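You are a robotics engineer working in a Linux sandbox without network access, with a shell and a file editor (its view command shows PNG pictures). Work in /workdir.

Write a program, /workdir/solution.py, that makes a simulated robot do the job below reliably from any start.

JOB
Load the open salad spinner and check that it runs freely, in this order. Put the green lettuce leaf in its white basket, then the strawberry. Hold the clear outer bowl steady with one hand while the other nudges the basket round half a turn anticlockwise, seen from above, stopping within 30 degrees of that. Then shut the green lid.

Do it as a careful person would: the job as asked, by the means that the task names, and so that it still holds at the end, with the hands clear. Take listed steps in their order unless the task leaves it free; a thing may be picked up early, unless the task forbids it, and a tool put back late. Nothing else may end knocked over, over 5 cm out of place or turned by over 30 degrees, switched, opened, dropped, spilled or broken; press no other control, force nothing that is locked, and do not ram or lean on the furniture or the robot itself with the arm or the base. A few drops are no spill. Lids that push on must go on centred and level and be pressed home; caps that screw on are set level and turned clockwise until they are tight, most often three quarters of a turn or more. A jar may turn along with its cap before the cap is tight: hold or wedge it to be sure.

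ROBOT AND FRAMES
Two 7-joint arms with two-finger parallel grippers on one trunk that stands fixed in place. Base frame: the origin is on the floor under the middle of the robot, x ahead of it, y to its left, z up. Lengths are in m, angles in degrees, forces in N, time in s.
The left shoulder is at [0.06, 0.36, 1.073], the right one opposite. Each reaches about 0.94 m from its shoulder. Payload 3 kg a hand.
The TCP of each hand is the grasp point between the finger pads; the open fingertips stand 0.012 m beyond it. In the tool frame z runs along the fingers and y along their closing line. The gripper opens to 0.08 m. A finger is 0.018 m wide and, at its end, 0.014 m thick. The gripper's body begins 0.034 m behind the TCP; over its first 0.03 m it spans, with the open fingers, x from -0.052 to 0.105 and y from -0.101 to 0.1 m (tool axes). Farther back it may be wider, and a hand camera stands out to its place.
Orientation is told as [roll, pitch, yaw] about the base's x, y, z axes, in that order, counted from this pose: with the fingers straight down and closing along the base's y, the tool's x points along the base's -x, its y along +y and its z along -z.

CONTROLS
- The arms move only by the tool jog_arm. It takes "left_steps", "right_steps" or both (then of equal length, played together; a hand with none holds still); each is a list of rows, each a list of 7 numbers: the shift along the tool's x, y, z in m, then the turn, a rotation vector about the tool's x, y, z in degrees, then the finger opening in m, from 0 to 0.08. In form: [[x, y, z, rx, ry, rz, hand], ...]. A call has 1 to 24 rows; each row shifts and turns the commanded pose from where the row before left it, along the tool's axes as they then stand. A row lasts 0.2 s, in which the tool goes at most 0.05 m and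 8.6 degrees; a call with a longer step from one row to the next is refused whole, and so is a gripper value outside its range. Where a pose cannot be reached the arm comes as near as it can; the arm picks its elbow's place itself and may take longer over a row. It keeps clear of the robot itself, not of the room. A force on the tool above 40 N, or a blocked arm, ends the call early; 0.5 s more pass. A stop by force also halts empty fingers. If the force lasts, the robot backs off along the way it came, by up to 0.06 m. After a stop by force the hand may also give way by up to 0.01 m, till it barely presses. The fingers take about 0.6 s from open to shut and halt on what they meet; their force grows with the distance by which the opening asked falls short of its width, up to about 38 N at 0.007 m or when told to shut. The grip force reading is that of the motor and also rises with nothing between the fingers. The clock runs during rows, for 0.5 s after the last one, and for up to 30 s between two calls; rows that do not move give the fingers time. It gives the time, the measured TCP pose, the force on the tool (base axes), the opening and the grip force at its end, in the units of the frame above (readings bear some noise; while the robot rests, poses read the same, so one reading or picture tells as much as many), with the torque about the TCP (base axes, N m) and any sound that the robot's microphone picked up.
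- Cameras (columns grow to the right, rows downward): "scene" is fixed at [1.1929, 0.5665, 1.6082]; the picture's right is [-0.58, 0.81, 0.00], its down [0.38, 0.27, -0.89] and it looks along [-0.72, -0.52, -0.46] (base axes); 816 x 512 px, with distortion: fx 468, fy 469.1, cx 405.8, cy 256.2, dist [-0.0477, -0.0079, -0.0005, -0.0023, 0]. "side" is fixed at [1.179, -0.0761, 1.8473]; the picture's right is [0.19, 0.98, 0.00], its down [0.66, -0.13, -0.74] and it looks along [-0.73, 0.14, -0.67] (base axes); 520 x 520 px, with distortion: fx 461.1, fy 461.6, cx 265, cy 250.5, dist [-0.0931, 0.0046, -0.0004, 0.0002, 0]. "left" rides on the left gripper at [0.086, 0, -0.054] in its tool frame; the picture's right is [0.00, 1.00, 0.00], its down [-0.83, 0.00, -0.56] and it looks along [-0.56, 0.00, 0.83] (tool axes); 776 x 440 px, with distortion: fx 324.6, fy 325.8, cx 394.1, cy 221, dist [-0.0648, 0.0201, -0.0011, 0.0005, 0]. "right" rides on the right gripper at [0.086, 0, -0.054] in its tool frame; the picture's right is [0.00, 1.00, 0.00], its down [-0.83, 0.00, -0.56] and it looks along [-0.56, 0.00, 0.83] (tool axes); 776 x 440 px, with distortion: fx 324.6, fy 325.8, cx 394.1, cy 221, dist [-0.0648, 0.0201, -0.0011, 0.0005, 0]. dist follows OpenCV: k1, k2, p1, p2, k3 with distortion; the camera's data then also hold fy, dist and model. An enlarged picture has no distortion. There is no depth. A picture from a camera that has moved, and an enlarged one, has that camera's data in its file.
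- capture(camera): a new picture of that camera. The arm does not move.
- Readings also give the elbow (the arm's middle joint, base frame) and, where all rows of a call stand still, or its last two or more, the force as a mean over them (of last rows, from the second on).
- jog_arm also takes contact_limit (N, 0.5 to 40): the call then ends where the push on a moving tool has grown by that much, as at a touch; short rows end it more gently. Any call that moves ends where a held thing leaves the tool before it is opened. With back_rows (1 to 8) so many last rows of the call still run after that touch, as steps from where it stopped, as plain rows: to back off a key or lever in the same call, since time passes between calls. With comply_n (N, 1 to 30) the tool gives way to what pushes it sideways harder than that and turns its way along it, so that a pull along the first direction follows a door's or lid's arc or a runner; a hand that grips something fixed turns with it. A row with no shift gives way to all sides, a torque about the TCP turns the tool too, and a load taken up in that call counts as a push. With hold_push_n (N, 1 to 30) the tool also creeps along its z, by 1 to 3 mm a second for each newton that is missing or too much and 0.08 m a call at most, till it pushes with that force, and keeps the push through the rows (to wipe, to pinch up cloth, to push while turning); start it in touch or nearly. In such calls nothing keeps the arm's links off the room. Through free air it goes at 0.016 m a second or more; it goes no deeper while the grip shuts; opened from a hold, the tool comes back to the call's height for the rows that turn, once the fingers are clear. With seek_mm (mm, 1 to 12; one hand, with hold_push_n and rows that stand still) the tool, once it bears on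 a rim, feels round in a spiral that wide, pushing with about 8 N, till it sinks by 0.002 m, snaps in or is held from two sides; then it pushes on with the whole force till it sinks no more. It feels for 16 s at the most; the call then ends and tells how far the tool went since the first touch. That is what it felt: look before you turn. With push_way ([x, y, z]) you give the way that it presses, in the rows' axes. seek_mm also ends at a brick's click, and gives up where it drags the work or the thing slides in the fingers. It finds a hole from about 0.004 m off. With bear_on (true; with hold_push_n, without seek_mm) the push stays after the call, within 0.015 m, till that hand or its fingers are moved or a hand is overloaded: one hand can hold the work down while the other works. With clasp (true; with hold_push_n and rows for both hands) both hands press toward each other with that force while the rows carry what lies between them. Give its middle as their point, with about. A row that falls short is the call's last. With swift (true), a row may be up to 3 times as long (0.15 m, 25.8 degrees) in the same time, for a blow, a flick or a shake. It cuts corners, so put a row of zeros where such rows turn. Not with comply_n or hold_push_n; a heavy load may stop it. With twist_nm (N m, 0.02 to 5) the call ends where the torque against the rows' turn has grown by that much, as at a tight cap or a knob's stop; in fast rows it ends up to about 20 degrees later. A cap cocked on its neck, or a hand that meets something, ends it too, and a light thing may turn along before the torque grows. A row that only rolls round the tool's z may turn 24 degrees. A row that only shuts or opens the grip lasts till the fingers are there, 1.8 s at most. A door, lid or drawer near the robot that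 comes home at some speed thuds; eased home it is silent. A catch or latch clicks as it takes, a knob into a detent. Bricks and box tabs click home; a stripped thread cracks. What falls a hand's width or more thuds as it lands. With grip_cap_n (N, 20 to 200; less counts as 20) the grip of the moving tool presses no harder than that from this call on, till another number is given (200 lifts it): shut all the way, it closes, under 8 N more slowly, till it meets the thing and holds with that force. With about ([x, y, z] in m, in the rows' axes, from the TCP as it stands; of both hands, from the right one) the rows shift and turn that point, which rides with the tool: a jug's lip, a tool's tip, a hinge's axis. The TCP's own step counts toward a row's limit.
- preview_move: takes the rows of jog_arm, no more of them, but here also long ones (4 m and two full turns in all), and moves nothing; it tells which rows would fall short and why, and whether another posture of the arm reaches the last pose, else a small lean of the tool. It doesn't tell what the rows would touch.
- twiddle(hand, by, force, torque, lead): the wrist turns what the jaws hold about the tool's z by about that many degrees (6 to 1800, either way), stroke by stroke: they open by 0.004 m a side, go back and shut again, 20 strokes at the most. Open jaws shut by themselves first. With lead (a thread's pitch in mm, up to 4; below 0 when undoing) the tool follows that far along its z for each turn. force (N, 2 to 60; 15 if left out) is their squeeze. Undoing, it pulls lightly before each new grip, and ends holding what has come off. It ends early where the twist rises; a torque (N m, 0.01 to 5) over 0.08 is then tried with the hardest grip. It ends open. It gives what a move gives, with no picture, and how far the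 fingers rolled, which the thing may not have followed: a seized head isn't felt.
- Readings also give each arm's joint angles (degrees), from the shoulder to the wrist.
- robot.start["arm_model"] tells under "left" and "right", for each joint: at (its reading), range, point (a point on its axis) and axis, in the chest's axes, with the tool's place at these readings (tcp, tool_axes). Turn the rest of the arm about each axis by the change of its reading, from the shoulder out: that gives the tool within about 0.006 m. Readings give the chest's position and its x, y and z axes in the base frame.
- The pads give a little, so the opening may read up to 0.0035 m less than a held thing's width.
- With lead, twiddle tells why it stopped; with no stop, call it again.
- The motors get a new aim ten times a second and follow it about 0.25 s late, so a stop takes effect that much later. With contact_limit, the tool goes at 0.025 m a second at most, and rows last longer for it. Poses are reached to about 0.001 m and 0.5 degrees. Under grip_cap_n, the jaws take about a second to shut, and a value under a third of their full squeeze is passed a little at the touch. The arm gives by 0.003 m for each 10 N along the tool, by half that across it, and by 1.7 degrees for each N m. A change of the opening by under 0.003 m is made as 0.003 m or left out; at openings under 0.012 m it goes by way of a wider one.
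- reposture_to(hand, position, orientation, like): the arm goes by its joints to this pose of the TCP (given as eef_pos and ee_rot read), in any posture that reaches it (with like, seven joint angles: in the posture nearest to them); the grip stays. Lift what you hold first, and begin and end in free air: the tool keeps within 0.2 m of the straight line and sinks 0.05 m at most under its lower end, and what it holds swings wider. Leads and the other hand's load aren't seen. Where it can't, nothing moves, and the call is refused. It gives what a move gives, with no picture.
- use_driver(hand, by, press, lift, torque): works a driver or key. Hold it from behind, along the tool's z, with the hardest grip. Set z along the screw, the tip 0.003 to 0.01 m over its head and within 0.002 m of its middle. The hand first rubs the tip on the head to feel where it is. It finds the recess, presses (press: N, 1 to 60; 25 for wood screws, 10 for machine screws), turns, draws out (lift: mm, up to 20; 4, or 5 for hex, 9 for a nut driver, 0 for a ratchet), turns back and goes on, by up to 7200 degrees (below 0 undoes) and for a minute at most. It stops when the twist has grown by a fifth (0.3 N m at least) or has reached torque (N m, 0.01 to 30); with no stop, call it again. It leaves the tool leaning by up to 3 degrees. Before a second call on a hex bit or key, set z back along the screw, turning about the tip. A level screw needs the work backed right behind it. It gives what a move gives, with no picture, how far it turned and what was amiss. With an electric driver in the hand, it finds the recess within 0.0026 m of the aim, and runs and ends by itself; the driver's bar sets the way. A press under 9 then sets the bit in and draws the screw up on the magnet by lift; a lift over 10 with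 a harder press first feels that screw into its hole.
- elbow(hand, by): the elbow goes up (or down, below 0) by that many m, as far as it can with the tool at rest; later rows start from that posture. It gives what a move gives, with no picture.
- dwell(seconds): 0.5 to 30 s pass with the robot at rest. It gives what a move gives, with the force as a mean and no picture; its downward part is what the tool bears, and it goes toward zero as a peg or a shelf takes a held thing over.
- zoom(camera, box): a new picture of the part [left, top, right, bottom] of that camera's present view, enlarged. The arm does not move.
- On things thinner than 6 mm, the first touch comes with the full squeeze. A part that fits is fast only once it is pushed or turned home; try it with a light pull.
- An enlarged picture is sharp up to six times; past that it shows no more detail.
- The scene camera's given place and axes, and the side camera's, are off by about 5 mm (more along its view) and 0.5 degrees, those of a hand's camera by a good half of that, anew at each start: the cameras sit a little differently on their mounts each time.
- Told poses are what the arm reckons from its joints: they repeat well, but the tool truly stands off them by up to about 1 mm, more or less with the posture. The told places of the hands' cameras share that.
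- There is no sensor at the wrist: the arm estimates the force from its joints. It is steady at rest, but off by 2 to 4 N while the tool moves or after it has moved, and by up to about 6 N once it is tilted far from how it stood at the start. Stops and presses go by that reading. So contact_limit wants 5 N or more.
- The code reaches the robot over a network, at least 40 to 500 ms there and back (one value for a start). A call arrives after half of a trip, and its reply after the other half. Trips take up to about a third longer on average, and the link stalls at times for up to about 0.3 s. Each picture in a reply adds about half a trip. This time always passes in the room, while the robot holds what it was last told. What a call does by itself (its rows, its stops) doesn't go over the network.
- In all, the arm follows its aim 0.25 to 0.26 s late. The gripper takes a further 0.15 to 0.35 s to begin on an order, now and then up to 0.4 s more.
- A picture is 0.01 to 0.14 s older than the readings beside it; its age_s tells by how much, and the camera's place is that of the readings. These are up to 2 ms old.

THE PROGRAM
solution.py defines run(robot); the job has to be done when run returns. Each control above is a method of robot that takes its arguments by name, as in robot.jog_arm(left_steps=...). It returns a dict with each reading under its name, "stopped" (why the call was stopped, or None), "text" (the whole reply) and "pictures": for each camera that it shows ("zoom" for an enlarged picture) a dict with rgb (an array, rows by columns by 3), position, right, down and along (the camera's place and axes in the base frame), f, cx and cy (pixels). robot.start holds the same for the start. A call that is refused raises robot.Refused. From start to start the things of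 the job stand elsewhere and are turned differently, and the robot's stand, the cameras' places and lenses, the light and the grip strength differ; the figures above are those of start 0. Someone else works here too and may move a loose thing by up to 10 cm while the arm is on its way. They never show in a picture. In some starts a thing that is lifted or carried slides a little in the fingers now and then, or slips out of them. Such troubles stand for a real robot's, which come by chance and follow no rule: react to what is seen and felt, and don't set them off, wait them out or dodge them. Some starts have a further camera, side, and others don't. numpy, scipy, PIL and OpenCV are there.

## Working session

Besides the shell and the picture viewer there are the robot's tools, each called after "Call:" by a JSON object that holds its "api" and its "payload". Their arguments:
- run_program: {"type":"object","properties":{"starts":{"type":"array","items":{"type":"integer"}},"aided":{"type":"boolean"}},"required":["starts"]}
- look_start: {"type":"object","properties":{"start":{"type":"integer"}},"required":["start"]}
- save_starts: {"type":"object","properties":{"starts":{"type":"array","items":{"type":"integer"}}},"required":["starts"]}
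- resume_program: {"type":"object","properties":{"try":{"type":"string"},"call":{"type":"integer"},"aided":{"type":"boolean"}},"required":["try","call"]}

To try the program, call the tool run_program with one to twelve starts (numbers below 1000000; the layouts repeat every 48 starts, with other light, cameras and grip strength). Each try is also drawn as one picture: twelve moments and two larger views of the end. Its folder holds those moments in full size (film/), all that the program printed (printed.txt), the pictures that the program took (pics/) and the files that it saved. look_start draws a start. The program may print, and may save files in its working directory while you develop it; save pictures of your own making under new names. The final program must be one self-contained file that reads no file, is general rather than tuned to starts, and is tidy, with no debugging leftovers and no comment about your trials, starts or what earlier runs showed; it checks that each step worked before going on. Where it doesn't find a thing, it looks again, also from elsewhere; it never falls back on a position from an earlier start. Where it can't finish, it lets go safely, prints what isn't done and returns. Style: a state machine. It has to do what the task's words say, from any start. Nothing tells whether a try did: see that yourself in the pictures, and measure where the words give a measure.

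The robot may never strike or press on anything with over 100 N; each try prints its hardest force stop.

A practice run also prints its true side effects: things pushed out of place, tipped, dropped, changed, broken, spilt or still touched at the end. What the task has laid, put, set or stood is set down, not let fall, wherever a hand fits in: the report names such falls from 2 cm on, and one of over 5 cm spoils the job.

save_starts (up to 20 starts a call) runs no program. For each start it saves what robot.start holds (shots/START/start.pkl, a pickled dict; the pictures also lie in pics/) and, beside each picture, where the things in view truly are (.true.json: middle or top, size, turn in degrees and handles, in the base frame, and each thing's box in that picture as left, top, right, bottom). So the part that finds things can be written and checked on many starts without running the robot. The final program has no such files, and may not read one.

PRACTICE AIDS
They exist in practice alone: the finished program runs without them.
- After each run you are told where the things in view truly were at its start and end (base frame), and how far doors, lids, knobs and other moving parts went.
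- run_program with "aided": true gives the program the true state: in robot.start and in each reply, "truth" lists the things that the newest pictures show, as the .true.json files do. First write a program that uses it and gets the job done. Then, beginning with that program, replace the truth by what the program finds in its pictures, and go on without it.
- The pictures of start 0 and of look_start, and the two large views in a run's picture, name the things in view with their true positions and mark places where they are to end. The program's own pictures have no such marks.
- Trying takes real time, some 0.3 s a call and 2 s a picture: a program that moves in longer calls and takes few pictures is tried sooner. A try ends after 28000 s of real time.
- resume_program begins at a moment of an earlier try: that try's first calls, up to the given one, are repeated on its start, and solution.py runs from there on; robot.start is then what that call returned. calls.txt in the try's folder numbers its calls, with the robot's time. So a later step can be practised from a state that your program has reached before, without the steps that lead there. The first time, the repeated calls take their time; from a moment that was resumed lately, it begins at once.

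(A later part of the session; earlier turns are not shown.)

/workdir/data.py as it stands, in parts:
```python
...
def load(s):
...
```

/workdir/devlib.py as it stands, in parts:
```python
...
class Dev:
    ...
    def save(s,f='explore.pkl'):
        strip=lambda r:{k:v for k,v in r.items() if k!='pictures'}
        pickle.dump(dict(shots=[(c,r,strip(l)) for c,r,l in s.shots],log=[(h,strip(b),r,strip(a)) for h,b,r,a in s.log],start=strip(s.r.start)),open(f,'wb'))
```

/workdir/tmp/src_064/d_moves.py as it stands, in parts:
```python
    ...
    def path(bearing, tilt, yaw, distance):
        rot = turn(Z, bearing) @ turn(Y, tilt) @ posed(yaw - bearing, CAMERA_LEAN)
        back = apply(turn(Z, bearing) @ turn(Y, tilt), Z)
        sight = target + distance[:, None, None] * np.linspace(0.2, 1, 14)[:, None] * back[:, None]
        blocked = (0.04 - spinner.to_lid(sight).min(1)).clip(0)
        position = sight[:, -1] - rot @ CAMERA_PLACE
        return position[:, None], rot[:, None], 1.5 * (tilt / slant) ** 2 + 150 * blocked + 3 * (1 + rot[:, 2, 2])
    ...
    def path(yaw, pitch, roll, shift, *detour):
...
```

Call:
{"api": "run_program", "payload": {"starts": [1000,1001,1002,1003,1004,1005,1006,1007,1008,1009,1010,1011]}}

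```text
start 1000: the program ran to its end; ended at 328 s after 176 calls; force stops 0; side effects: none; picture: runs/064_start1000/film.png
truly, at the start (base frame, m): lettuce leaf middle [0.722, -0.305, 0.904], turned -170.0 degrees; salad spinner basket top [0.658, 0.098, 0.916], turned 176.0 degrees; strawberry middle [0.602, 0.386, 0.914], turned 0.0 degrees; salad spinner middle [0.657, 0.091, 0.964], turned 176.0 degrees; salad spinner basket middle [0.658, 0.098, 0.947], turned to 0.0 degrees (shut 0.0, open 360.0); salad spinner lid middle [0.647, -0.074, 1.158], turned to 105.0 degrees (shut 0.0, open 105.0); salad spinner crank middle [0.644, -0.11, 1.103], turned to -0.0 degrees (shut 0.0, open 360.0)
truly, at the end (base frame, m): lettuce leaf middle [0.613, 0.097, 0.92], turned -8.0 degrees; strawberry middle [0.69, 0.133, 0.93], turned 43.0 degrees; salad spinner middle [0.656, 0.094, 0.964], turned 175.0 degrees; salad spinner basket middle [0.657, 0.102, 0.947], turned to 183.7 degrees (shut 0.0, open 360.0); salad spinner lid middle [0.657, 0.103, 1.029], turned to -0.0 degrees (shut 0.0, open 105.0)
truly, parts that move: salad spinner basket turns from 0 (shut) to 360 (open) degrees: 0 at the start, -0.2 to 183.1 on the way, 183.1 at the end; salad spinner lid turns from 0 (shut) to 105 (open) degrees: 105 at the start, -0 to 105 on the way, -0 at the end; salad spinner crank turns from 0 (shut) to 360 (open) degrees: -0 at the start, -0 to 0.3 on the way, 0.3 at the end; cutlery top drawer slides from 0 (shut) to 380 (open) mm: 0 at the start, 0 to 0 on the way, 0 at the end; salad spinner basket turns from 0 (shut) to 360 (open) degrees: 183.5 at the start, 183.5 to 183.5 on the way, 183.5 at the end; salad spinner basket turns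 from 0 (shut) to 360 (open) degrees: 183.9 at the start, 183.9 to 183.9 on the way, 183.9 at the end; salad spinner basket turns from 0 (shut) to 360 (open) degrees: 183.7 at the start, 183.7 to 183.7 on the way, 183.7 at the end; salad spinner basket turns from 0 (shut) to 360 (open) degrees: 183.7 at the start, 183.7 to 183.7 on the way, 183.7 at the end
The job is done.

start 1001: the program ran to its end; ended at 308 s after 152 calls; force stops 0; side effects: none; picture: runs/064_start1001/film.png
truly, at the start (base frame, m): lettuce leaf middle [0.565, -0.396, 0.904], turned -67.0 degrees; salad spinner basket top [0.64, -0.144, 0.916], turned -119.0 degrees; strawberry middle [0.764, 0.362, 0.914], turned 22.0 degrees; salad spinner middle [0.647, -0.148, 0.964], turned -119.0 degrees; salad spinner basket middle [0.64, -0.144, 0.947], turned to 0.0 degrees (shut 0.0, open 360.0); salad spinner lid middle [0.791, -0.227, 1.158], turned to 105.0 degrees (shut 0.0, open 105.0)
truly, at the end (base frame, m): salad spinner middle [0.644, -0.145, 0.964], turned -118.0 degrees; salad spinner basket middle [0.637, -0.142, 0.947], turned to 179.2 degrees (shut 0.0, open 360.0); salad spinner lid middle [0.635, -0.141, 1.029], turned to -0.0 degrees (shut 0.0, open 105.0); food dehydrator heat dial middle [0.16, 0.866, 1.137], turned to 0.0 degrees (shut 0.0, open 180.0)
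truly, parts that move: salad spinner basket turns from 0 (shut) to 360 (open) degrees: 0 at the start, 0 to 0 on the way, 0 at the end; salad spinner lid turns from 0 (shut) to 105 (open) degrees: 105 at the start, -0 to 105 on the way, -0 at the end; food dehydrator heat dial turns from 0 (shut) to 180 (open) degrees: 0 at the start, 0 to 0 on the way, 0 at the end; salad spinner crank turns from 0 (shut) to 360 (open) degrees: 0 at the start, -0.1 to 0 on the way, -0.1 at the end; cutlery top drawer slides from 0 (shut) to 380 (open) mm: 0 at the start, 0 to 0 on the way, 0 at the end; cutlery second drawer slides from 0 (shut) to 380 (open) mm: 0 at the start, 0 to 0 on the way, 0 at the end; salad spinner basket turns from 0 (shut) to 360 (open) degrees: 0.1 at the start, 0 to 179.5 on the way, 179.2 at the end; bottle capper ram slides from -2 (shut) to 54 (open) mm: -0 at the start, -0 to -0 on the way, -0 at the end
The job is done.

start 1002: the program ran to its end; ended at 355 s after 181 calls; force stops 0; side effects: none; picture: runs/064_start1002/film.png
truly, at the start (base frame, m): lettuce leaf middle [0.594, -0.376, 0.904], turned -99.0 degrees; salad spinner basket top [0.603, 0.02, 0.916], turned -90.0 degrees; strawberry middle [0.758, 0.296, 0.914], turned 123.0 degrees; salad spinner middle [0.611, 0.02, 0.964], turned -90.0 degrees; salad spinner basket middle [0.603, 0.02, 0.947], turned to -0.0 degrees (shut 0.0, open 360.0); salad spinner lid middle [0.776, 0.02, 1.158], turned to 105.0 degrees (shut 0.0, open 105.0)
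truly, at the end (base frame, m): lettuce leaf middle [0.61, -0.024, 0.92], turned -64.0 degrees; salad spinner basket top [0.596, 0.017, 0.916], turned 89.0 degrees; strawberry middle [0.569, -0.005, 0.93], turned -129.0 degrees; salad spinner middle [0.604, 0.017, 0.964], turned -89.0 degrees; salad spinner basket middle [0.596, 0.017, 0.947], turned to 178.4 degrees (shut 0.0, open 360.0); salad spinner lid middle [0.594, 0.017, 1.029], turned to -0.0 degrees (shut 0.0, open 105.0)
truly, parts that move: salad spinner basket turns from 0 (shut) to 360 (open) degrees: -0 at the start, -0 to -0 on the way, -0 at the end; salad spinner lid turns from 0 (shut) to 105 (open) degrees: 105 at the start, 0 to 105 on the way, -0 at the end; salad spinner crank turns from 0 (shut) to 360 (open) degrees: -0 at the start, -0 to 0.2 on the way, 0.2 at the end; cutlery top drawer slides from 0 (shut) to 380 (open) mm: 0 at the start, 0 to 0 on the way, 0 at the end; cutlery second drawer slides from 0 (shut) to 380 (open) mm: 0 at the start, 0 to 0 on the way, 0 at the end; salad spinner basket turns from 0 (shut) to 360 (open) degrees: -0 at the start, -0.4 to 178.8 on the way, 178.8 at the end; soda maker locking bolt slides from 0 (shut) to 22 (open) mm: 0 at the start, 0 to 0 on the way, 0 at the end; bottle capper ram slides from -2 (shut) to 54 (open) mm: -0 at the start, -0 to -0 on the way, -0 at the end
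pick: the lettuce leaf has been moved
The job is done.

start 1003: the program ran to its end; ended at 331 s after 181 calls; force stops 0; side effects: none; picture: runs/064_start1003/film.png
truly, at the start (base frame, m): lettuce leaf middle [0.782, -0.343, 0.904], turned 15.0 degrees; salad spinner basket top [0.655, 0.086, 0.916], turned -135.0 degrees; strawberry middle [0.811, 0.306, 0.914], turned 47.0 degrees; salad spinner middle [0.66, 0.081, 0.964], turned -135.0 degrees; salad spinner basket middle [0.655, 0.086, 0.947], turned to -0.0 degrees (shut 0.0, open 360.0); salad spinner lid middle [0.778, -0.036, 1.158], turned to 105.0 degrees (shut 0.0, open 105.0)
truly, at the end (base frame, m): strawberry middle [0.66, 0.111, 0.93], turned -140.0 degrees; salad spinner middle [0.658, 0.078, 0.964], turned -134.0 degrees; salad spinner basket middle [0.653, 0.083, 0.947], turned to 176.6 degrees (shut 0.0, open 360.0); salad spinner lid middle [0.651, 0.084, 1.029], turned to -0.0 degrees (shut 0.0, open 105.0)
truly, parts that move: salad spinner basket turns from 0 (shut) to 360 (open) degrees: -0 at the start, -0 to -0 on the way, 0 at the end; salad spinner lid turns from 0 (shut) to 105 (open) degrees: 105 at the start, -0 to 105 on the way, -0 at the end; salad spinner crank turns from 0 (shut) to 360 (open) degrees: -0 at the start, -0 to 0.4 on the way, 0.4 at the end; cutlery top drawer slides from 0 (shut) to 380 (open) mm: 0 at the start, 0 to 0 on the way, 0 at the end; cutlery second drawer slides from 0 (shut) to 380 (open) mm: 0 at the start, 0 to 0 on the way, 0 at the end; soda maker vent button slides from 0 (shut) to 3 (open) mm: -0 at the start, -0 to -0 on the way, -0 at the end; soda maker ram slides from -2 (shut) to 51 (open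) mm: 0 at the start, 0 to 0 on the way, 0 at the end; salad spinner basket turns from 0 (shut) to 360 (open) degrees: -0.1 at the start, -0.1 to 176.6 on the way, 176.6 at the end
pick: the strawberry has been moved
The job is done.

start 1004: the program ran to its end; ended at 400 s after 195 calls; force stops 0; side effects: none; picture: runs/064_start1004/film.png
truly, at the start (base frame, m): lettuce leaf middle [0.646, -0.408, 0.904], turned -49.0 degrees; salad spinner basket top [0.609, -0.063, 0.916], turned 108.0 degrees; strawberry middle [0.655, 0.379, 0.914], turned 13.0 degrees; salad spinner middle [0.602, -0.065, 0.964], turned 108.0 degrees; salad spinner basket middle [0.609, -0.063, 0.947], turned to -0.0 degrees (shut 0.0, open 360.0); salad spinner lid middle [0.444, -0.116, 1.158], turned to 105.0 degrees (shut 0.0, open 105.0); salad spinner crank middle [0.41, -0.126, 1.103], turned to -0.0 degrees (shut 0.0, open 360.0)
truly, at the end (base frame, m): lettuce leaf middle [0.641, -0.07, 0.92], turned -160.0 degrees; strawberry middle [0.583, -0.127, 0.928], turned 22.0 degrees; salad spinner middle [0.604, -0.065, 0.964], turned 108.0 degrees; salad spinner basket middle [0.611, -0.063, 0.947], turned to 172.8 degrees (shut 0.0, open 360.0); salad spinner lid middle [0.613, -0.062, 1.029], turned to -0.0 degrees (shut 0.0, open 105.0); food dehydrator heat dial middle [0.11, 0.866, 1.137], turned to 0.0 degrees (shut 0.0, open 180.0)
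truly, parts that move: salad spinner basket turns from 0 (shut) to 360 (open) degrees: -0 at the start, -0.1 to 0.4 on the way, 0.2 at the end; salad spinner lid turns from 0 (shut) to 105 (open) degrees: 105 at the start, -0 to 105 on the way, -0 at the end; salad spinner crank turns from 0 (shut) to 360 (open) degrees: -0 at the start, -0.6 to -0 on the way, -0.6 at the end; food dehydrator heat dial turns from 0 (shut) to 180 (open) degrees: 0 at the start, 0 to 0 on the way, 0 at the end; cutlery top drawer slides from 0 (shut) to 380 (open) mm: 0 at the start, 0 to 0 on the way, 0 at the end; cutlery second drawer slides from 0 (shut) to 380 (open) mm: 0 at the start, 0 to 0 on the way, 0 at the end; salad spinner basket turns from 0 (shut) to 360 (open) degrees: 0.4 at the start, 0.4 to 0.4 on the way, 0.4 at the end; salad spinner basket turns from 0 (shut) to 360 (open) degrees: 0.3 at the start, -0 to 172.7 on the way, 172.7 at the end
pick: the strawberry has been moved
The job is done.

start 1005: the program ran to its end; ended at 344 s after 191 calls; force stops 0; side effects: none; picture: runs/064_start1005/film.png
truly, at the start (base frame, m): lettuce leaf middle [0.679, -0.324, 0.904], turned -146.0 degrees; salad spinner basket top [0.726, 0.043, 0.916], turned 17.0 degrees; strawberry middle [0.723, 0.289, 0.914], turned 27.0 degrees; salad spinner middle [0.724, 0.05, 0.964], turned 17.0 degrees; salad spinner basket middle [0.726, 0.043, 0.947], turned to -0.0 degrees (shut 0.0, open 360.0); salad spinner lid middle [0.677, 0.209, 1.158], turned to 105.0 degrees (shut 0.0, open 105.0)
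truly, at the end (base frame, m): lettuce leaf middle [0.693, 0.011, 0.92], turned -145.0 degrees; salad spinner basket top [0.728, 0.038, 0.916], turned -164.0 degrees; strawberry middle [0.743, 0.016, 0.93], turned -67.0 degrees; salad spinner middle [0.725, 0.045, 0.964], turned 18.0 degrees; salad spinner basket middle [0.728, 0.038, 0.947], turned to 178.6 degrees (shut 0.0, open 360.0); salad spinner lid middle [0.728, 0.036, 1.029], turned to -0.0 degrees (shut 0.0, open 105.0); food dehydrator heat dial middle [0.21, 0.866, 1.137], turned to 0.0 degrees (shut 0.0, open 180.0)
truly, parts that move: salad spinner basket turns from 0 (shut) to 360 (open) degrees: -0 at the start, -0.3 to -0 on the way, -0.3 at the end; salad spinner lid turns from 0 (shut) to 105 (open) degrees: 105 at the start, -0 to 105 on the way, -0 at the end; salad spinner crank turns from 0 (shut) to 360 (open) degrees: -0 at the start, -0 to 0.1 on the way, 0.1 at the end; food dehydrator heat dial turns from 0 (shut) to 180 (open) degrees: 0 at the start, 0 to 0 on the way, 0 at the end; cutlery top drawer slides from 0 (shut) to 380 (open) mm: 0 at the start, 0 to 0 on the way, 0 at the end; food dehydrator door turns from 0 (shut) to 110 (open) degrees: 0 at the start, 0 to 0 on the way, 0 at the end; cutlery second drawer slides from 0 (shut) to 380 (open) mm: 0 at the start, 0 to 0 on the way, 0 at the end; salad spinner basket turns from 0 (shut) to 360 (open) degrees: -0.3 at the start, -0.3 to -0.3 on the way, -0.3 at the end
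pick: the lettuce leaf has been moved
The job is done.

start 1006: the program ran to its end; ended at 384 s after 190 calls; force stops 0; side effects: none; picture: runs/064_start1006/film.png
truly, at the start (base frame, m): lettuce leaf middle [0.77, -0.347, 0.904], turned 134.0 degrees; salad spinner basket top [0.78, 0.001, 0.916], turned 3.0 degrees; strawberry middle [0.872, 0.334, 0.914], turned -123.0 degrees; salad spinner middle [0.78, 0.008, 0.964], turned 3.0 degrees; salad spinner basket middle [0.78, 0.001, 0.947], turned to 0.0 degrees (shut 0.0, open 360.0); salad spinner lid middle [0.771, 0.174, 1.158], turned to 105.0 degrees (shut 0.0, open 105.0)
truly, at the end (base frame, m): salad spinner middle [0.78, 0.003, 0.964], turned 2.0 degrees; salad spinner basket middle [0.78, -0.004, 0.947], turned to 180.0 degrees (shut 0.0, open 360.0); salad spinner lid middle [0.78, -0.006, 1.029], turned to -0.0 degrees (shut 0.0, open 105.0); food dehydrator heat dial middle [0.31, 0.866, 1.137], turned to 0.0 degrees (shut 0.0, open 180.0)
truly, parts that move: salad spinner basket turns from 0 (shut) to 360 (open) degrees: 0 at the start, -0.4 to 180.2 on the way, 180.2 at the end; salad spinner lid turns from 0 (shut) to 105 (open) degrees: 105 at the start, -0 to 105 on the way, -0 at the end; food dehydrator heat dial turns from 0 (shut) to 180 (open) degrees: 0 at the start, 0 to 0 on the way, 0 at the end; salad spinner crank turns from 0 (shut) to 360 (open) degrees: -0 at the start, -0.1 to 0.1 on the way, -0 at the end; cutlery top drawer slides from 0 (shut) to 380 (open) mm: 0 at the start, 0 to 0 on the way, 0 at the end; food dehydrator door turns from 0 (shut) to 110 (open) degrees: 0 at the start, 0 to 0 on the way, 0 at the end; cutlery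 second drawer slides from 0 (shut) to 380 (open) mm: 0 at the start, 0 to 0 on the way, 0 at the end; salad spinner basket turns from 0 (shut) to 360 (open) degrees: -0.3 at the start, -0.4 to 180 on the way, 180 at the end
The job is done.

start 1007: the program ran to its end; ended at 389 s after 201 calls; force stops 0; side effects: none; picture: runs/064_start1007/film.png
truly, at the start (base frame, m): lettuce leaf middle [0.696, -0.393, 0.904], turned 7.0 degrees; salad spinner basket top [0.651, 0.02, 0.916], turned -90.0 degrees; strawberry middle [0.727, 0.185, 0.914], turned 170.0 degrees; salad spinner middle [0.659, 0.02, 0.964], turned -90.0 degrees; salad spinner basket middle [0.651, 0.02, 0.947], turned to -0.0 degrees (shut 0.0, open 360.0); salad spinner lid middle [0.824, 0.02, 1.158], turned to 105.0 degrees (shut 0.0, open 105.0)
truly, at the end (base frame, m): lettuce leaf middle [0.672, 0.052, 0.92], turned -138.0 degrees; salad spinner basket top [0.645, 0.02, 0.916], turned 87.0 degrees; strawberry middle [0.641, -0.013, 0.93], turned -73.0 degrees; salad spinner middle [0.652, 0.02, 0.964], turned -90.0 degrees; salad spinner basket middle [0.645, 0.02, 0.947], turned to 177.8 degrees (shut 0.0, open 360.0); salad spinner lid middle [0.643, 0.02, 1.029], turned to -0.0 degrees (shut 0.0, open 105.0)
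truly, parts that move: salad spinner basket turns from 0 (shut) to 360 (open) degrees: -0 at the start, -0 to 178.4 on the way, 178.3 at the end; salad spinner lid turns from 0 (shut) to 105 (open) degrees: 105 at the start, -0 to 105 on the way, -0 at the end; salad spinner crank turns from 0 (shut) to 360 (open) degrees: -0 at the start, -0 to -0 on the way, -0 at the end; food dehydrator heat dial turns from 0 (shut) to 180 (open) degrees: 0 at the start, 0 to 0 on the way, 0 at the end; cutlery top drawer slides from 0 (shut) to 380 (open) mm: 0 at the start, 0 to 0 on the way, 0 at the end; salad spinner basket turns from 0 (shut) to 360 (open) degrees: 178.3 at the start, 178.3 to 178.3 on the way, 178.3 at the end; salad spinner basket turns from 0 (shut) to 360 (open) degrees: 178.3 at the start, 178.1 to 178.3 on the way, 178.1 at the end; soda maker locking bolt slides from 0 (shut) to 22 (open) mm: 0 at the start, 0 to 0 on the way, 0 at the end
place: the lettuce leaf has slipped out
The job is done.

start 1008: the program ran to its end; ended at 318 s after 164 calls; force stops 0; side effects: none; picture: runs/064_start1008/film.png
truly, at the start (base frame, m): lettuce leaf middle [0.663, -0.211, 0.904], turned 22.0 degrees; salad spinner basket top [0.617, 0.178, 0.916], turned 91.0 degrees; strawberry middle [0.628, 0.395, 0.914], turned 106.0 degrees; salad spinner middle [0.609, 0.178, 0.964], turned 91.0 degrees; salad spinner basket middle [0.617, 0.178, 0.947], turned to -0.0 degrees (shut 0.0, open 360.0); salad spinner lid middle [0.444, 0.176, 1.158], turned to 105.0 degrees (shut 0.0, open 105.0); salad spinner crank middle [0.408, 0.176, 1.103], turned to -0.0 degrees (shut 0.0, open 360.0)
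truly, at the end (base frame, m): strawberry middle [0.637, 0.204, 0.93], turned -113.0 degrees; salad spinner middle [0.615, 0.176, 0.964], turned 89.0 degrees; salad spinner basket middle [0.623, 0.176, 0.947], turned to 181.1 degrees (shut 0.0, open 360.0); salad spinner lid middle [0.624, 0.176, 1.029], turned to -0.0 degrees (shut 0.0, open 105.0)
truly, parts that move: salad spinner basket turns from 0 (shut) to 360 (open) degrees: -0 at the start, -0 to -0 on the way, 0 at the end; salad spinner lid turns from 0 (shut) to 105 (open) degrees: 105 at the start, -0 to 105 on the way, -0 at the end; salad spinner crank turns from 0 (shut) to 360 (open) degrees: -0 at the start, -0 to 0.4 on the way, 0.4 at the end; cutlery top drawer slides from 0 (shut) to 380 (open) mm: 0 at the start, 0 to 0 on the way, 0 at the end; cutlery second drawer slides from 0 (shut) to 380 (open) mm: 0 at the start, 0 to 0 on the way, 0 at the end; salad spinner basket turns from 0 (shut) to 360 (open) degrees: 0.2 at the start, 0.2 to 0.2 on the way, 0.2 at the end; salad spinner basket turns from 0 (shut) to 360 (open) degrees: 0.1 at the start, 0.1 to 181.4 on the way, 181.1 at the end; salad spinner basket turns from 0 (shut) to 360 (open) degrees: 181.4 at the start, 181.3 to 181.4 on the way, 181.3 at the end
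The job is done.

start 1009: the program ran to its end; ended at 308 s after 150 calls; force stops 0; side effects: none; picture: runs/064_start1009/film.png
truly, at the start (base frame, m): lettuce leaf middle [0.637, -0.223, 0.904], turned -78.0 degrees; salad spinner basket top [0.706, 0.12, 0.916], turned -90.0 degrees; strawberry middle [0.541, 0.183, 0.914], turned -139.0 degrees; salad spinner middle [0.714, 0.12, 0.964], turned -90.0 degrees; salad spinner basket middle [0.706, 0.12, 0.947], turned to 0.0 degrees (shut 0.0, open 360.0); salad spinner lid middle [0.879, 0.12, 1.158], turned to 105.0 degrees (shut 0.0, open 105.0)
truly, at the end (base frame, m): strawberry middle [0.723, 0.161, 0.93], turned 77.0 degrees; salad spinner middle [0.707, 0.124, 0.964], turned -91.0 degrees; salad spinner basket middle [0.699, 0.124, 0.947], turned to 178.0 degrees (shut 0.0, open 360.0); salad spinner lid middle [0.697, 0.124, 1.029], turned to -0.0 degrees (shut 0.0, open 105.0)
truly, parts that move: salad spinner basket turns from 0 (shut) to 360 (open) degrees: 0 at the start, 0 to 0.1 on the way, 0.1 at the end; salad spinner lid turns from 0 (shut) to 105 (open) degrees: 105 at the start, -0 to 105 on the way, -0 at the end; salad spinner crank turns from 0 (shut) to 360 (open) degrees: 0 at the start, -0.3 to 0 on the way, -0.1 at the end; cutlery top drawer slides from 0 (shut) to 380 (open) mm: 0 at the start, 0 to 0 on the way, 0 at the end; cutlery second drawer slides from 0 (shut) to 380 (open) mm: 0 at the start, 0 to 0 on the way, 0 at the end; salad spinner basket turns from 0 (shut) to 360 (open) degrees: 0.1 at the start, 0.1 to 178.6 on the way, 178.6 at the end; salad spinner basket turns from 0 (shut) to 360 (open) degrees: 0.1 at the start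, 0.1 to 178.5 on the way, 178.5 at the end; soda maker locking bolt slides from 0 (shut) to 22 (open) mm: 0 at the start, 0 to 0 on the way, 0 at the end
The job is done.

start 1010: the program ran to its end; ended at 378 s after 179 calls; force stops 0; side effects: none; picture: runs/064_start1010/film.png
truly, at the start (base frame, m): lettuce leaf middle [0.543, -0.353, 0.904], turned -79.0 degrees; salad spinner basket top [0.653, 0.162, 0.916], turned 116.0 degrees; strawberry middle [0.583, 0.387, 0.914], turned 49.0 degrees; salad spinner middle [0.646, 0.159, 0.964], turned 116.0 degrees; salad spinner basket middle [0.653, 0.162, 0.947], turned to 0.0 degrees (shut 0.0, open 360.0); salad spinner lid middle [0.498, 0.085, 1.158], turned to 105.0 degrees (shut 0.0, open 105.0); salad spinner crank middle [0.466, 0.07, 1.103], turned to 0.0 degrees (shut 0.0, open 360.0)
truly, at the end (base frame, m): lettuce leaf middle [0.654, 0.186, 0.92], turned -93.0 degrees; salad spinner basket top [0.658, 0.16, 0.916], turned -65.0 degrees; strawberry middle [0.686, 0.142, 0.93], turned -32.0 degrees; salad spinner middle [0.651, 0.157, 0.964], turned 116.0 degrees; salad spinner basket middle [0.658, 0.16, 0.947], turned to 179.7 degrees (shut 0.0, open 360.0); salad spinner lid middle [0.659, 0.161, 1.029], turned to -0.0 degrees (shut 0.0, open 105.0)
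truly, parts that move: salad spinner basket turns from 0 (shut) to 360 (open) degrees: 0 at the start, -0.1 to 0 on the way, -0.1 at the end; salad spinner lid turns from 0 (shut) to 105 (open) degrees: 105 at the start, -0 to 105 on the way, -0 at the end; salad spinner crank turns from 0 (shut) to 360 (open) degrees: 0 at the start, 0 to 0.2 on the way, 0.2 at the end; cutlery top drawer slides from 0 (shut) to 380 (open) mm: 0 at the start, 0 to 0 on the way, 0 at the end; cutlery second drawer slides from 0 (shut) to 380 (open) mm: 0 at the start, 0 to 0 on the way, 0 at the end; salad spinner basket turns from 0 (shut) to 360 (open) degrees: 0.2 at the start, 0.2 to 0.2 on the way, 0.2 at the end; salad spinner basket turns from 0 (shut) to 360 (open) degrees: 0.2 at the start, 0.1 to 179.4 on the way, 179.4 at the end; salad spinner basket turns from 0 (shut) to 360 (open) degrees: 179.3 at the start, 179.3 to 179.3 on the way, 179.3 at the end
The job is done.

start 1011: the program ran to its end; ended at 313 s after 174 calls; force stops 0; side effects: none; picture: runs/064_start1011/film.png
truly, at the start (base frame, m): lettuce leaf middle [0.786, -0.505, 0.904], turned 25.0 degrees; salad spinner basket top [0.718, -0.092, 0.916], turned -173.0 degrees; strawberry middle [0.75, 0.118, 0.914], turned 75.0 degrees; salad spinner middle [0.719, -0.099, 0.964], turned -173.0 degrees; salad spinner basket middle [0.718, -0.092, 0.947], turned to -0.0 degrees (shut 0.0, open 360.0); salad spinner lid middle [0.739, -0.264, 1.158], turned to 105.0 degrees (shut 0.0, open 105.0)
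truly, at the end (base frame, m): lettuce leaf middle [0.689, -0.064, 0.92], turned -59.0 degrees; salad spinner middle [0.718, -0.1, 0.964], turned -172.0 degrees; salad spinner basket middle [0.717, -0.093, 0.947], turned to 176.7 degrees (shut 0.0, open 360.0); salad spinner lid middle [0.717, -0.091, 1.029], turned to -0.0 degrees (shut 0.0, open 105.0); food dehydrator heat dial middle [0.21, 0.916, 1.137], turned to 0.0 degrees (shut 0.0, open 180.0)
truly, parts that move: salad spinner basket turns from 0 (shut) to 360 (open) degrees: -0 at the start, -0.3 to 176.9 on the way, 176.7 at the end; salad spinner lid turns from 0 (shut) to 105 (open) degrees: 105 at the start, -0 to 105 on the way, -0 at the end; salad spinner crank turns from 0 (shut) to 360 (open) degrees: -0 at the start, -0 to 0.2 on the way, 0.2 at the end; cutlery top drawer slides from 0 (shut) to 380 (open) mm: 0 at the start, 0 to 0 on the way, 0 at the end; salad spinner basket turns from 0 (shut) to 360 (open) degrees: 0.2 at the start, 0.2 to 176.5 on the way, 176.5 at the end; food dehydrator heat dial turns from 0 (shut) to 180 (open) degrees: 0 at the start, 0 to 0 on the way, 0 at the end; salad spinner basket turns from 0 (shut) to 360 (open) degrees: 176.5 at the start, 176.5 to 176.5 on the way, 176.5 at the end; salad spinner basket turns from 0 (shut) to 360 (open) degrees: 176.7 at the start, 176.7 to 176.7 on the way, 176.7 at the end
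The job is done.
```

```bash
cd /workdir && cat tmp/sheet52.py
```

```text
import glob, os, sys
from PIL import Image, ImageDraw
ks=[int(a) for a in sys.argv[2:]]
W,H=388,220
sheet=Image.new('RGB',(W*5,H*len(ks)))
for r,k in enumerate(ks):
    fs=sorted(glob.glob(f'runs/052_start{k}/pics/*.png'))
    i=max(j for j,f in enumerate(fs) if f.endswith('_scene.png'))
    before=[f for f in fs[:i]][-4:]
    for c,f in enumerate(before+[fs[-1]]):
        im=Image.open(f).convert('RGB').resize((W,H))
        d=ImageDraw.Draw(im); d.rectangle([0,0,130,12],fill='black'); d.text((2,0),f'{k} {os.path.basename(f)}',fill='yellow')
        sheet.paste(im,(c*W,r*H))
sheet.save(sys.argv[1])
```

```bash
cd /workdir && cat > tmp/sheet.py <<'E'
# per try: the two looks into the basket round the turn, and the last picture
import glob, os, sys, json, numpy as np
from PIL import Image, ImageDraw
ds=sorted(glob.glob(f'runs/{sys.argv[1]}_start*'))
W,H=310,220
sheet=Image.new('RGB',(W*6,H*((len(ds)+1)//2)))
for r,dd in enumerate(ds):
    fs=sorted(glob.glob(dd+'/pics/*.png'))
    i=max(j for j,f in enumerate(fs) if f.endswith('_scene.png'))
    def top(f):
        p=json.load(open(f[:-3]+'json')); return p['along'][2]<-0.9 and 1.18<p['position'][2]<1.36
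    looks=[f for f in fs[:i] if top(f)][-4:]
    def n(f): return int(os.path.basename(f)[:3])
    gaps=[n(b)-n(a) for a,b in zip(fs[:i],fs[1:i])]
    after=[b for a,b in zip(fs[:i],fs[1:i]) if n(b)-n(a)>22][-1]
    before=[f for f in fs[:i] if n(f)<n(after) and top(f)]
    # the last two pictures before the turn may be the holder's; take the latest with the fingers wide
    before=before[-2] if len(before)>1 and n(before[-1])==n(fs[fs.index(after)-1]) else before[-1]
    for c,f in enumerate([before,after,fs[-1]]):
        im=Image.open(f).convert('RGB'); w,h=im.size; im=im.crop((w//2-h*W//H//2,0,w//2+h*W//H//2,h)).resize((W,H))
        d=ImageDraw.Draw(im); d.rectangle([0,0,130,12],fill='black'); d.text((2,0),f'{dd.split("start")[1]} {os.path.basename(f)}',fill='yellow')
        sheet.paste(im,((c+3*(r%2))*W,r//2*H))
sheet.save('tmp/sheet.png')
E
python tmp/sheet.py 064
```

```text
(no output)
```

View /workdir/tmp/sheet.png

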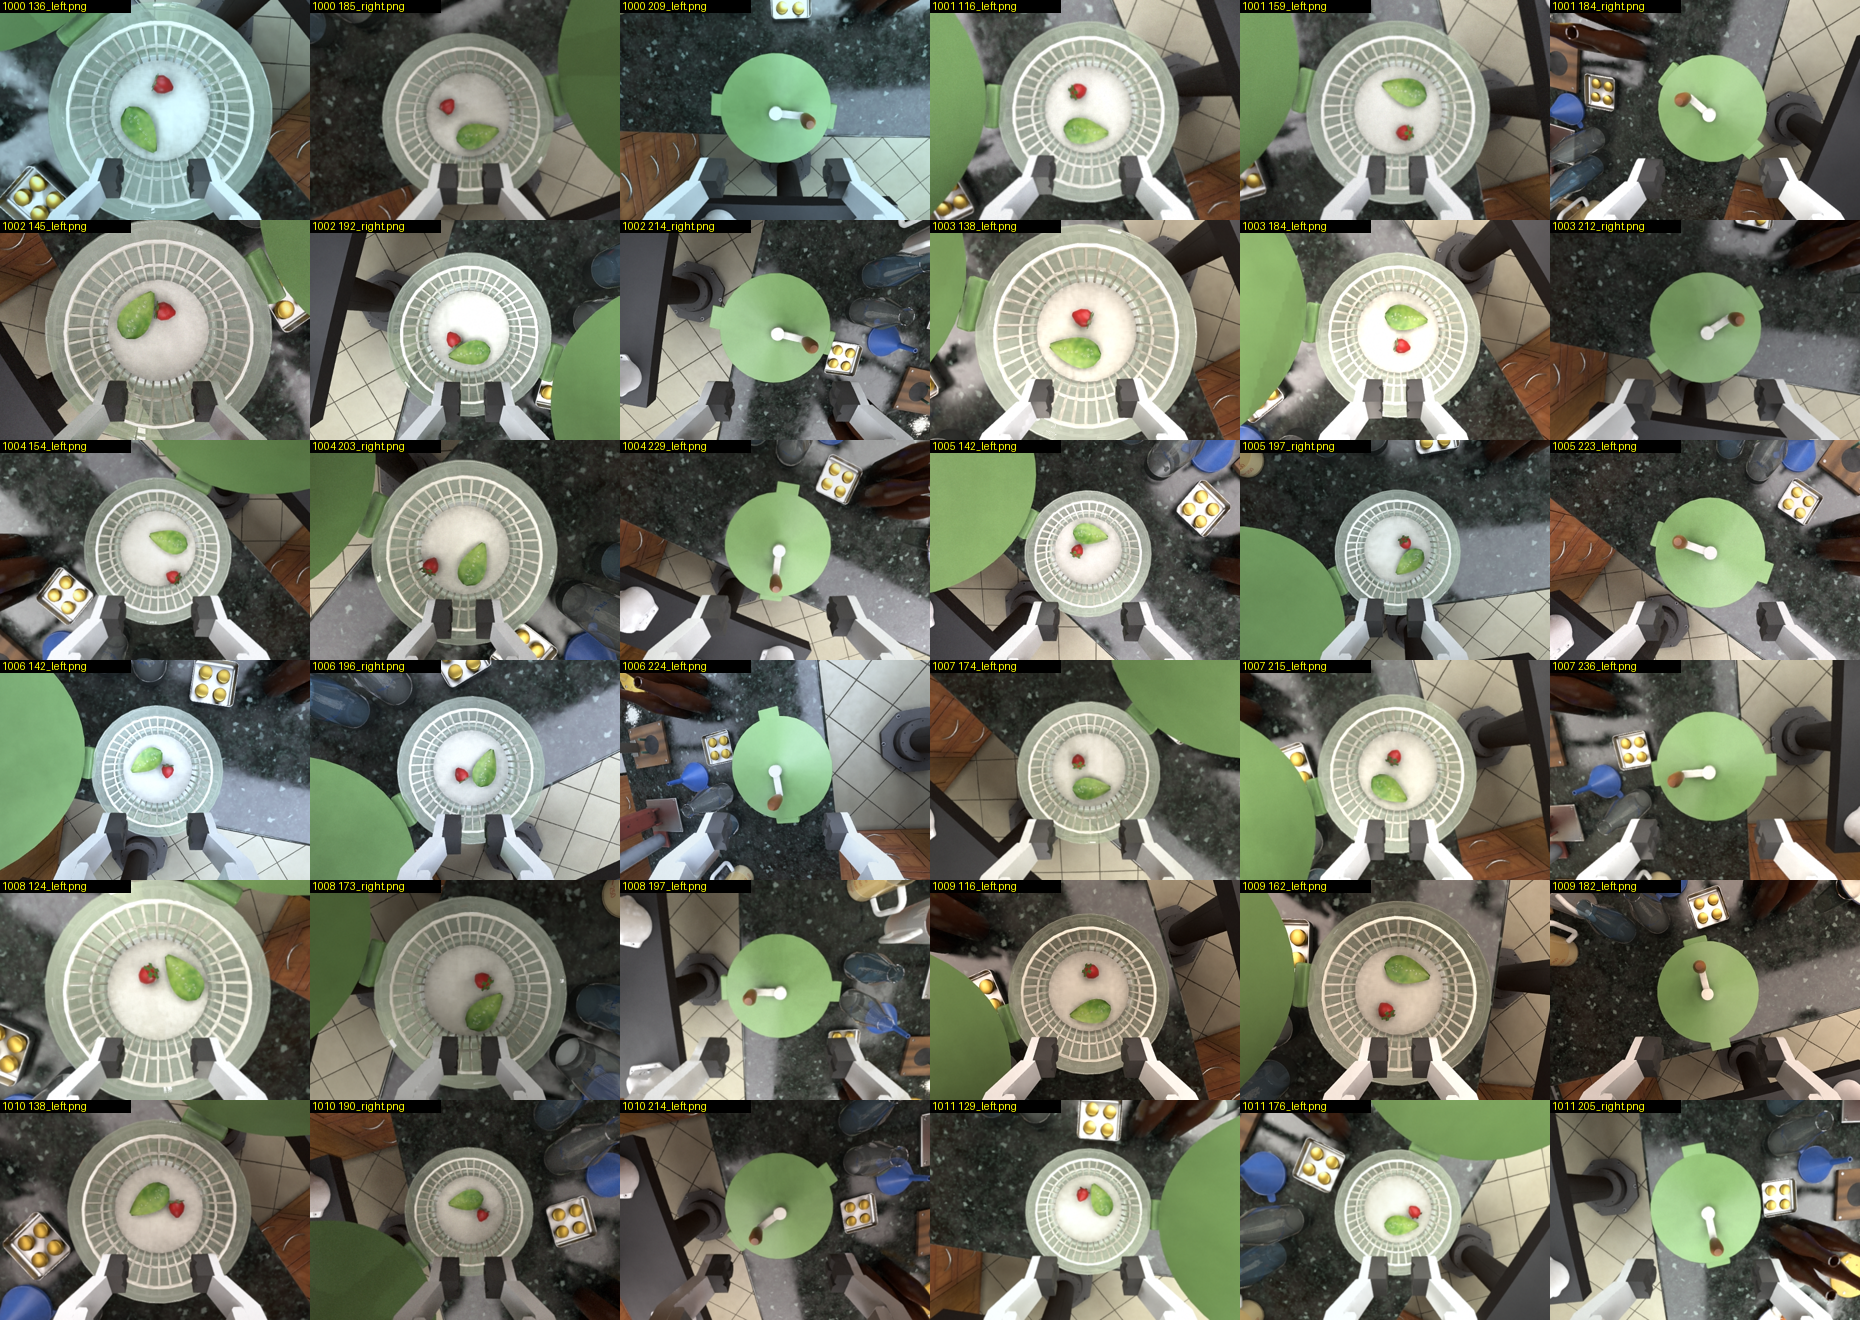

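```bash
cd /workdir && ls runs/064_start1007/pics | grep png | tr '\n' ' '; python - <<'E'
import glob,os
from PIL import Image, ImageDraw
fs=[f for f in sorted(glob.glob('runs/064_start1007/pics/*.png')) if not os.path.basename(f).startswith('000')][:12]
W,H=440,260; S=Image.new('RGB',(W*4,H*3))
for i,f in enumerate(fs):
    im=Image.open(f).convert('RGB').resize((W,H)); ImageDraw.Draw(im).text((2,0),os.path.basename(f),fill='yellow'); S.paste(im,(i%4*W,i//4*H))
S.save('tmp/v1007.png')
E
```

```text
000_left.png 000_right.png 000_scene.png 000_side.png 008_right.png 011_right.png 064_right.png 066_right.png 067_scene.png 068_side.png 069_left.png 070_right.png 075_right.png 078_right.png 112_right.png 118_right.png 127_left.png 129_left.png 168_left.png 174_left.png 177_left.png 215_left.png 220_left.png 230_scene.png 231_side.png 232_left.png 233_right.png 236_left.png 
```

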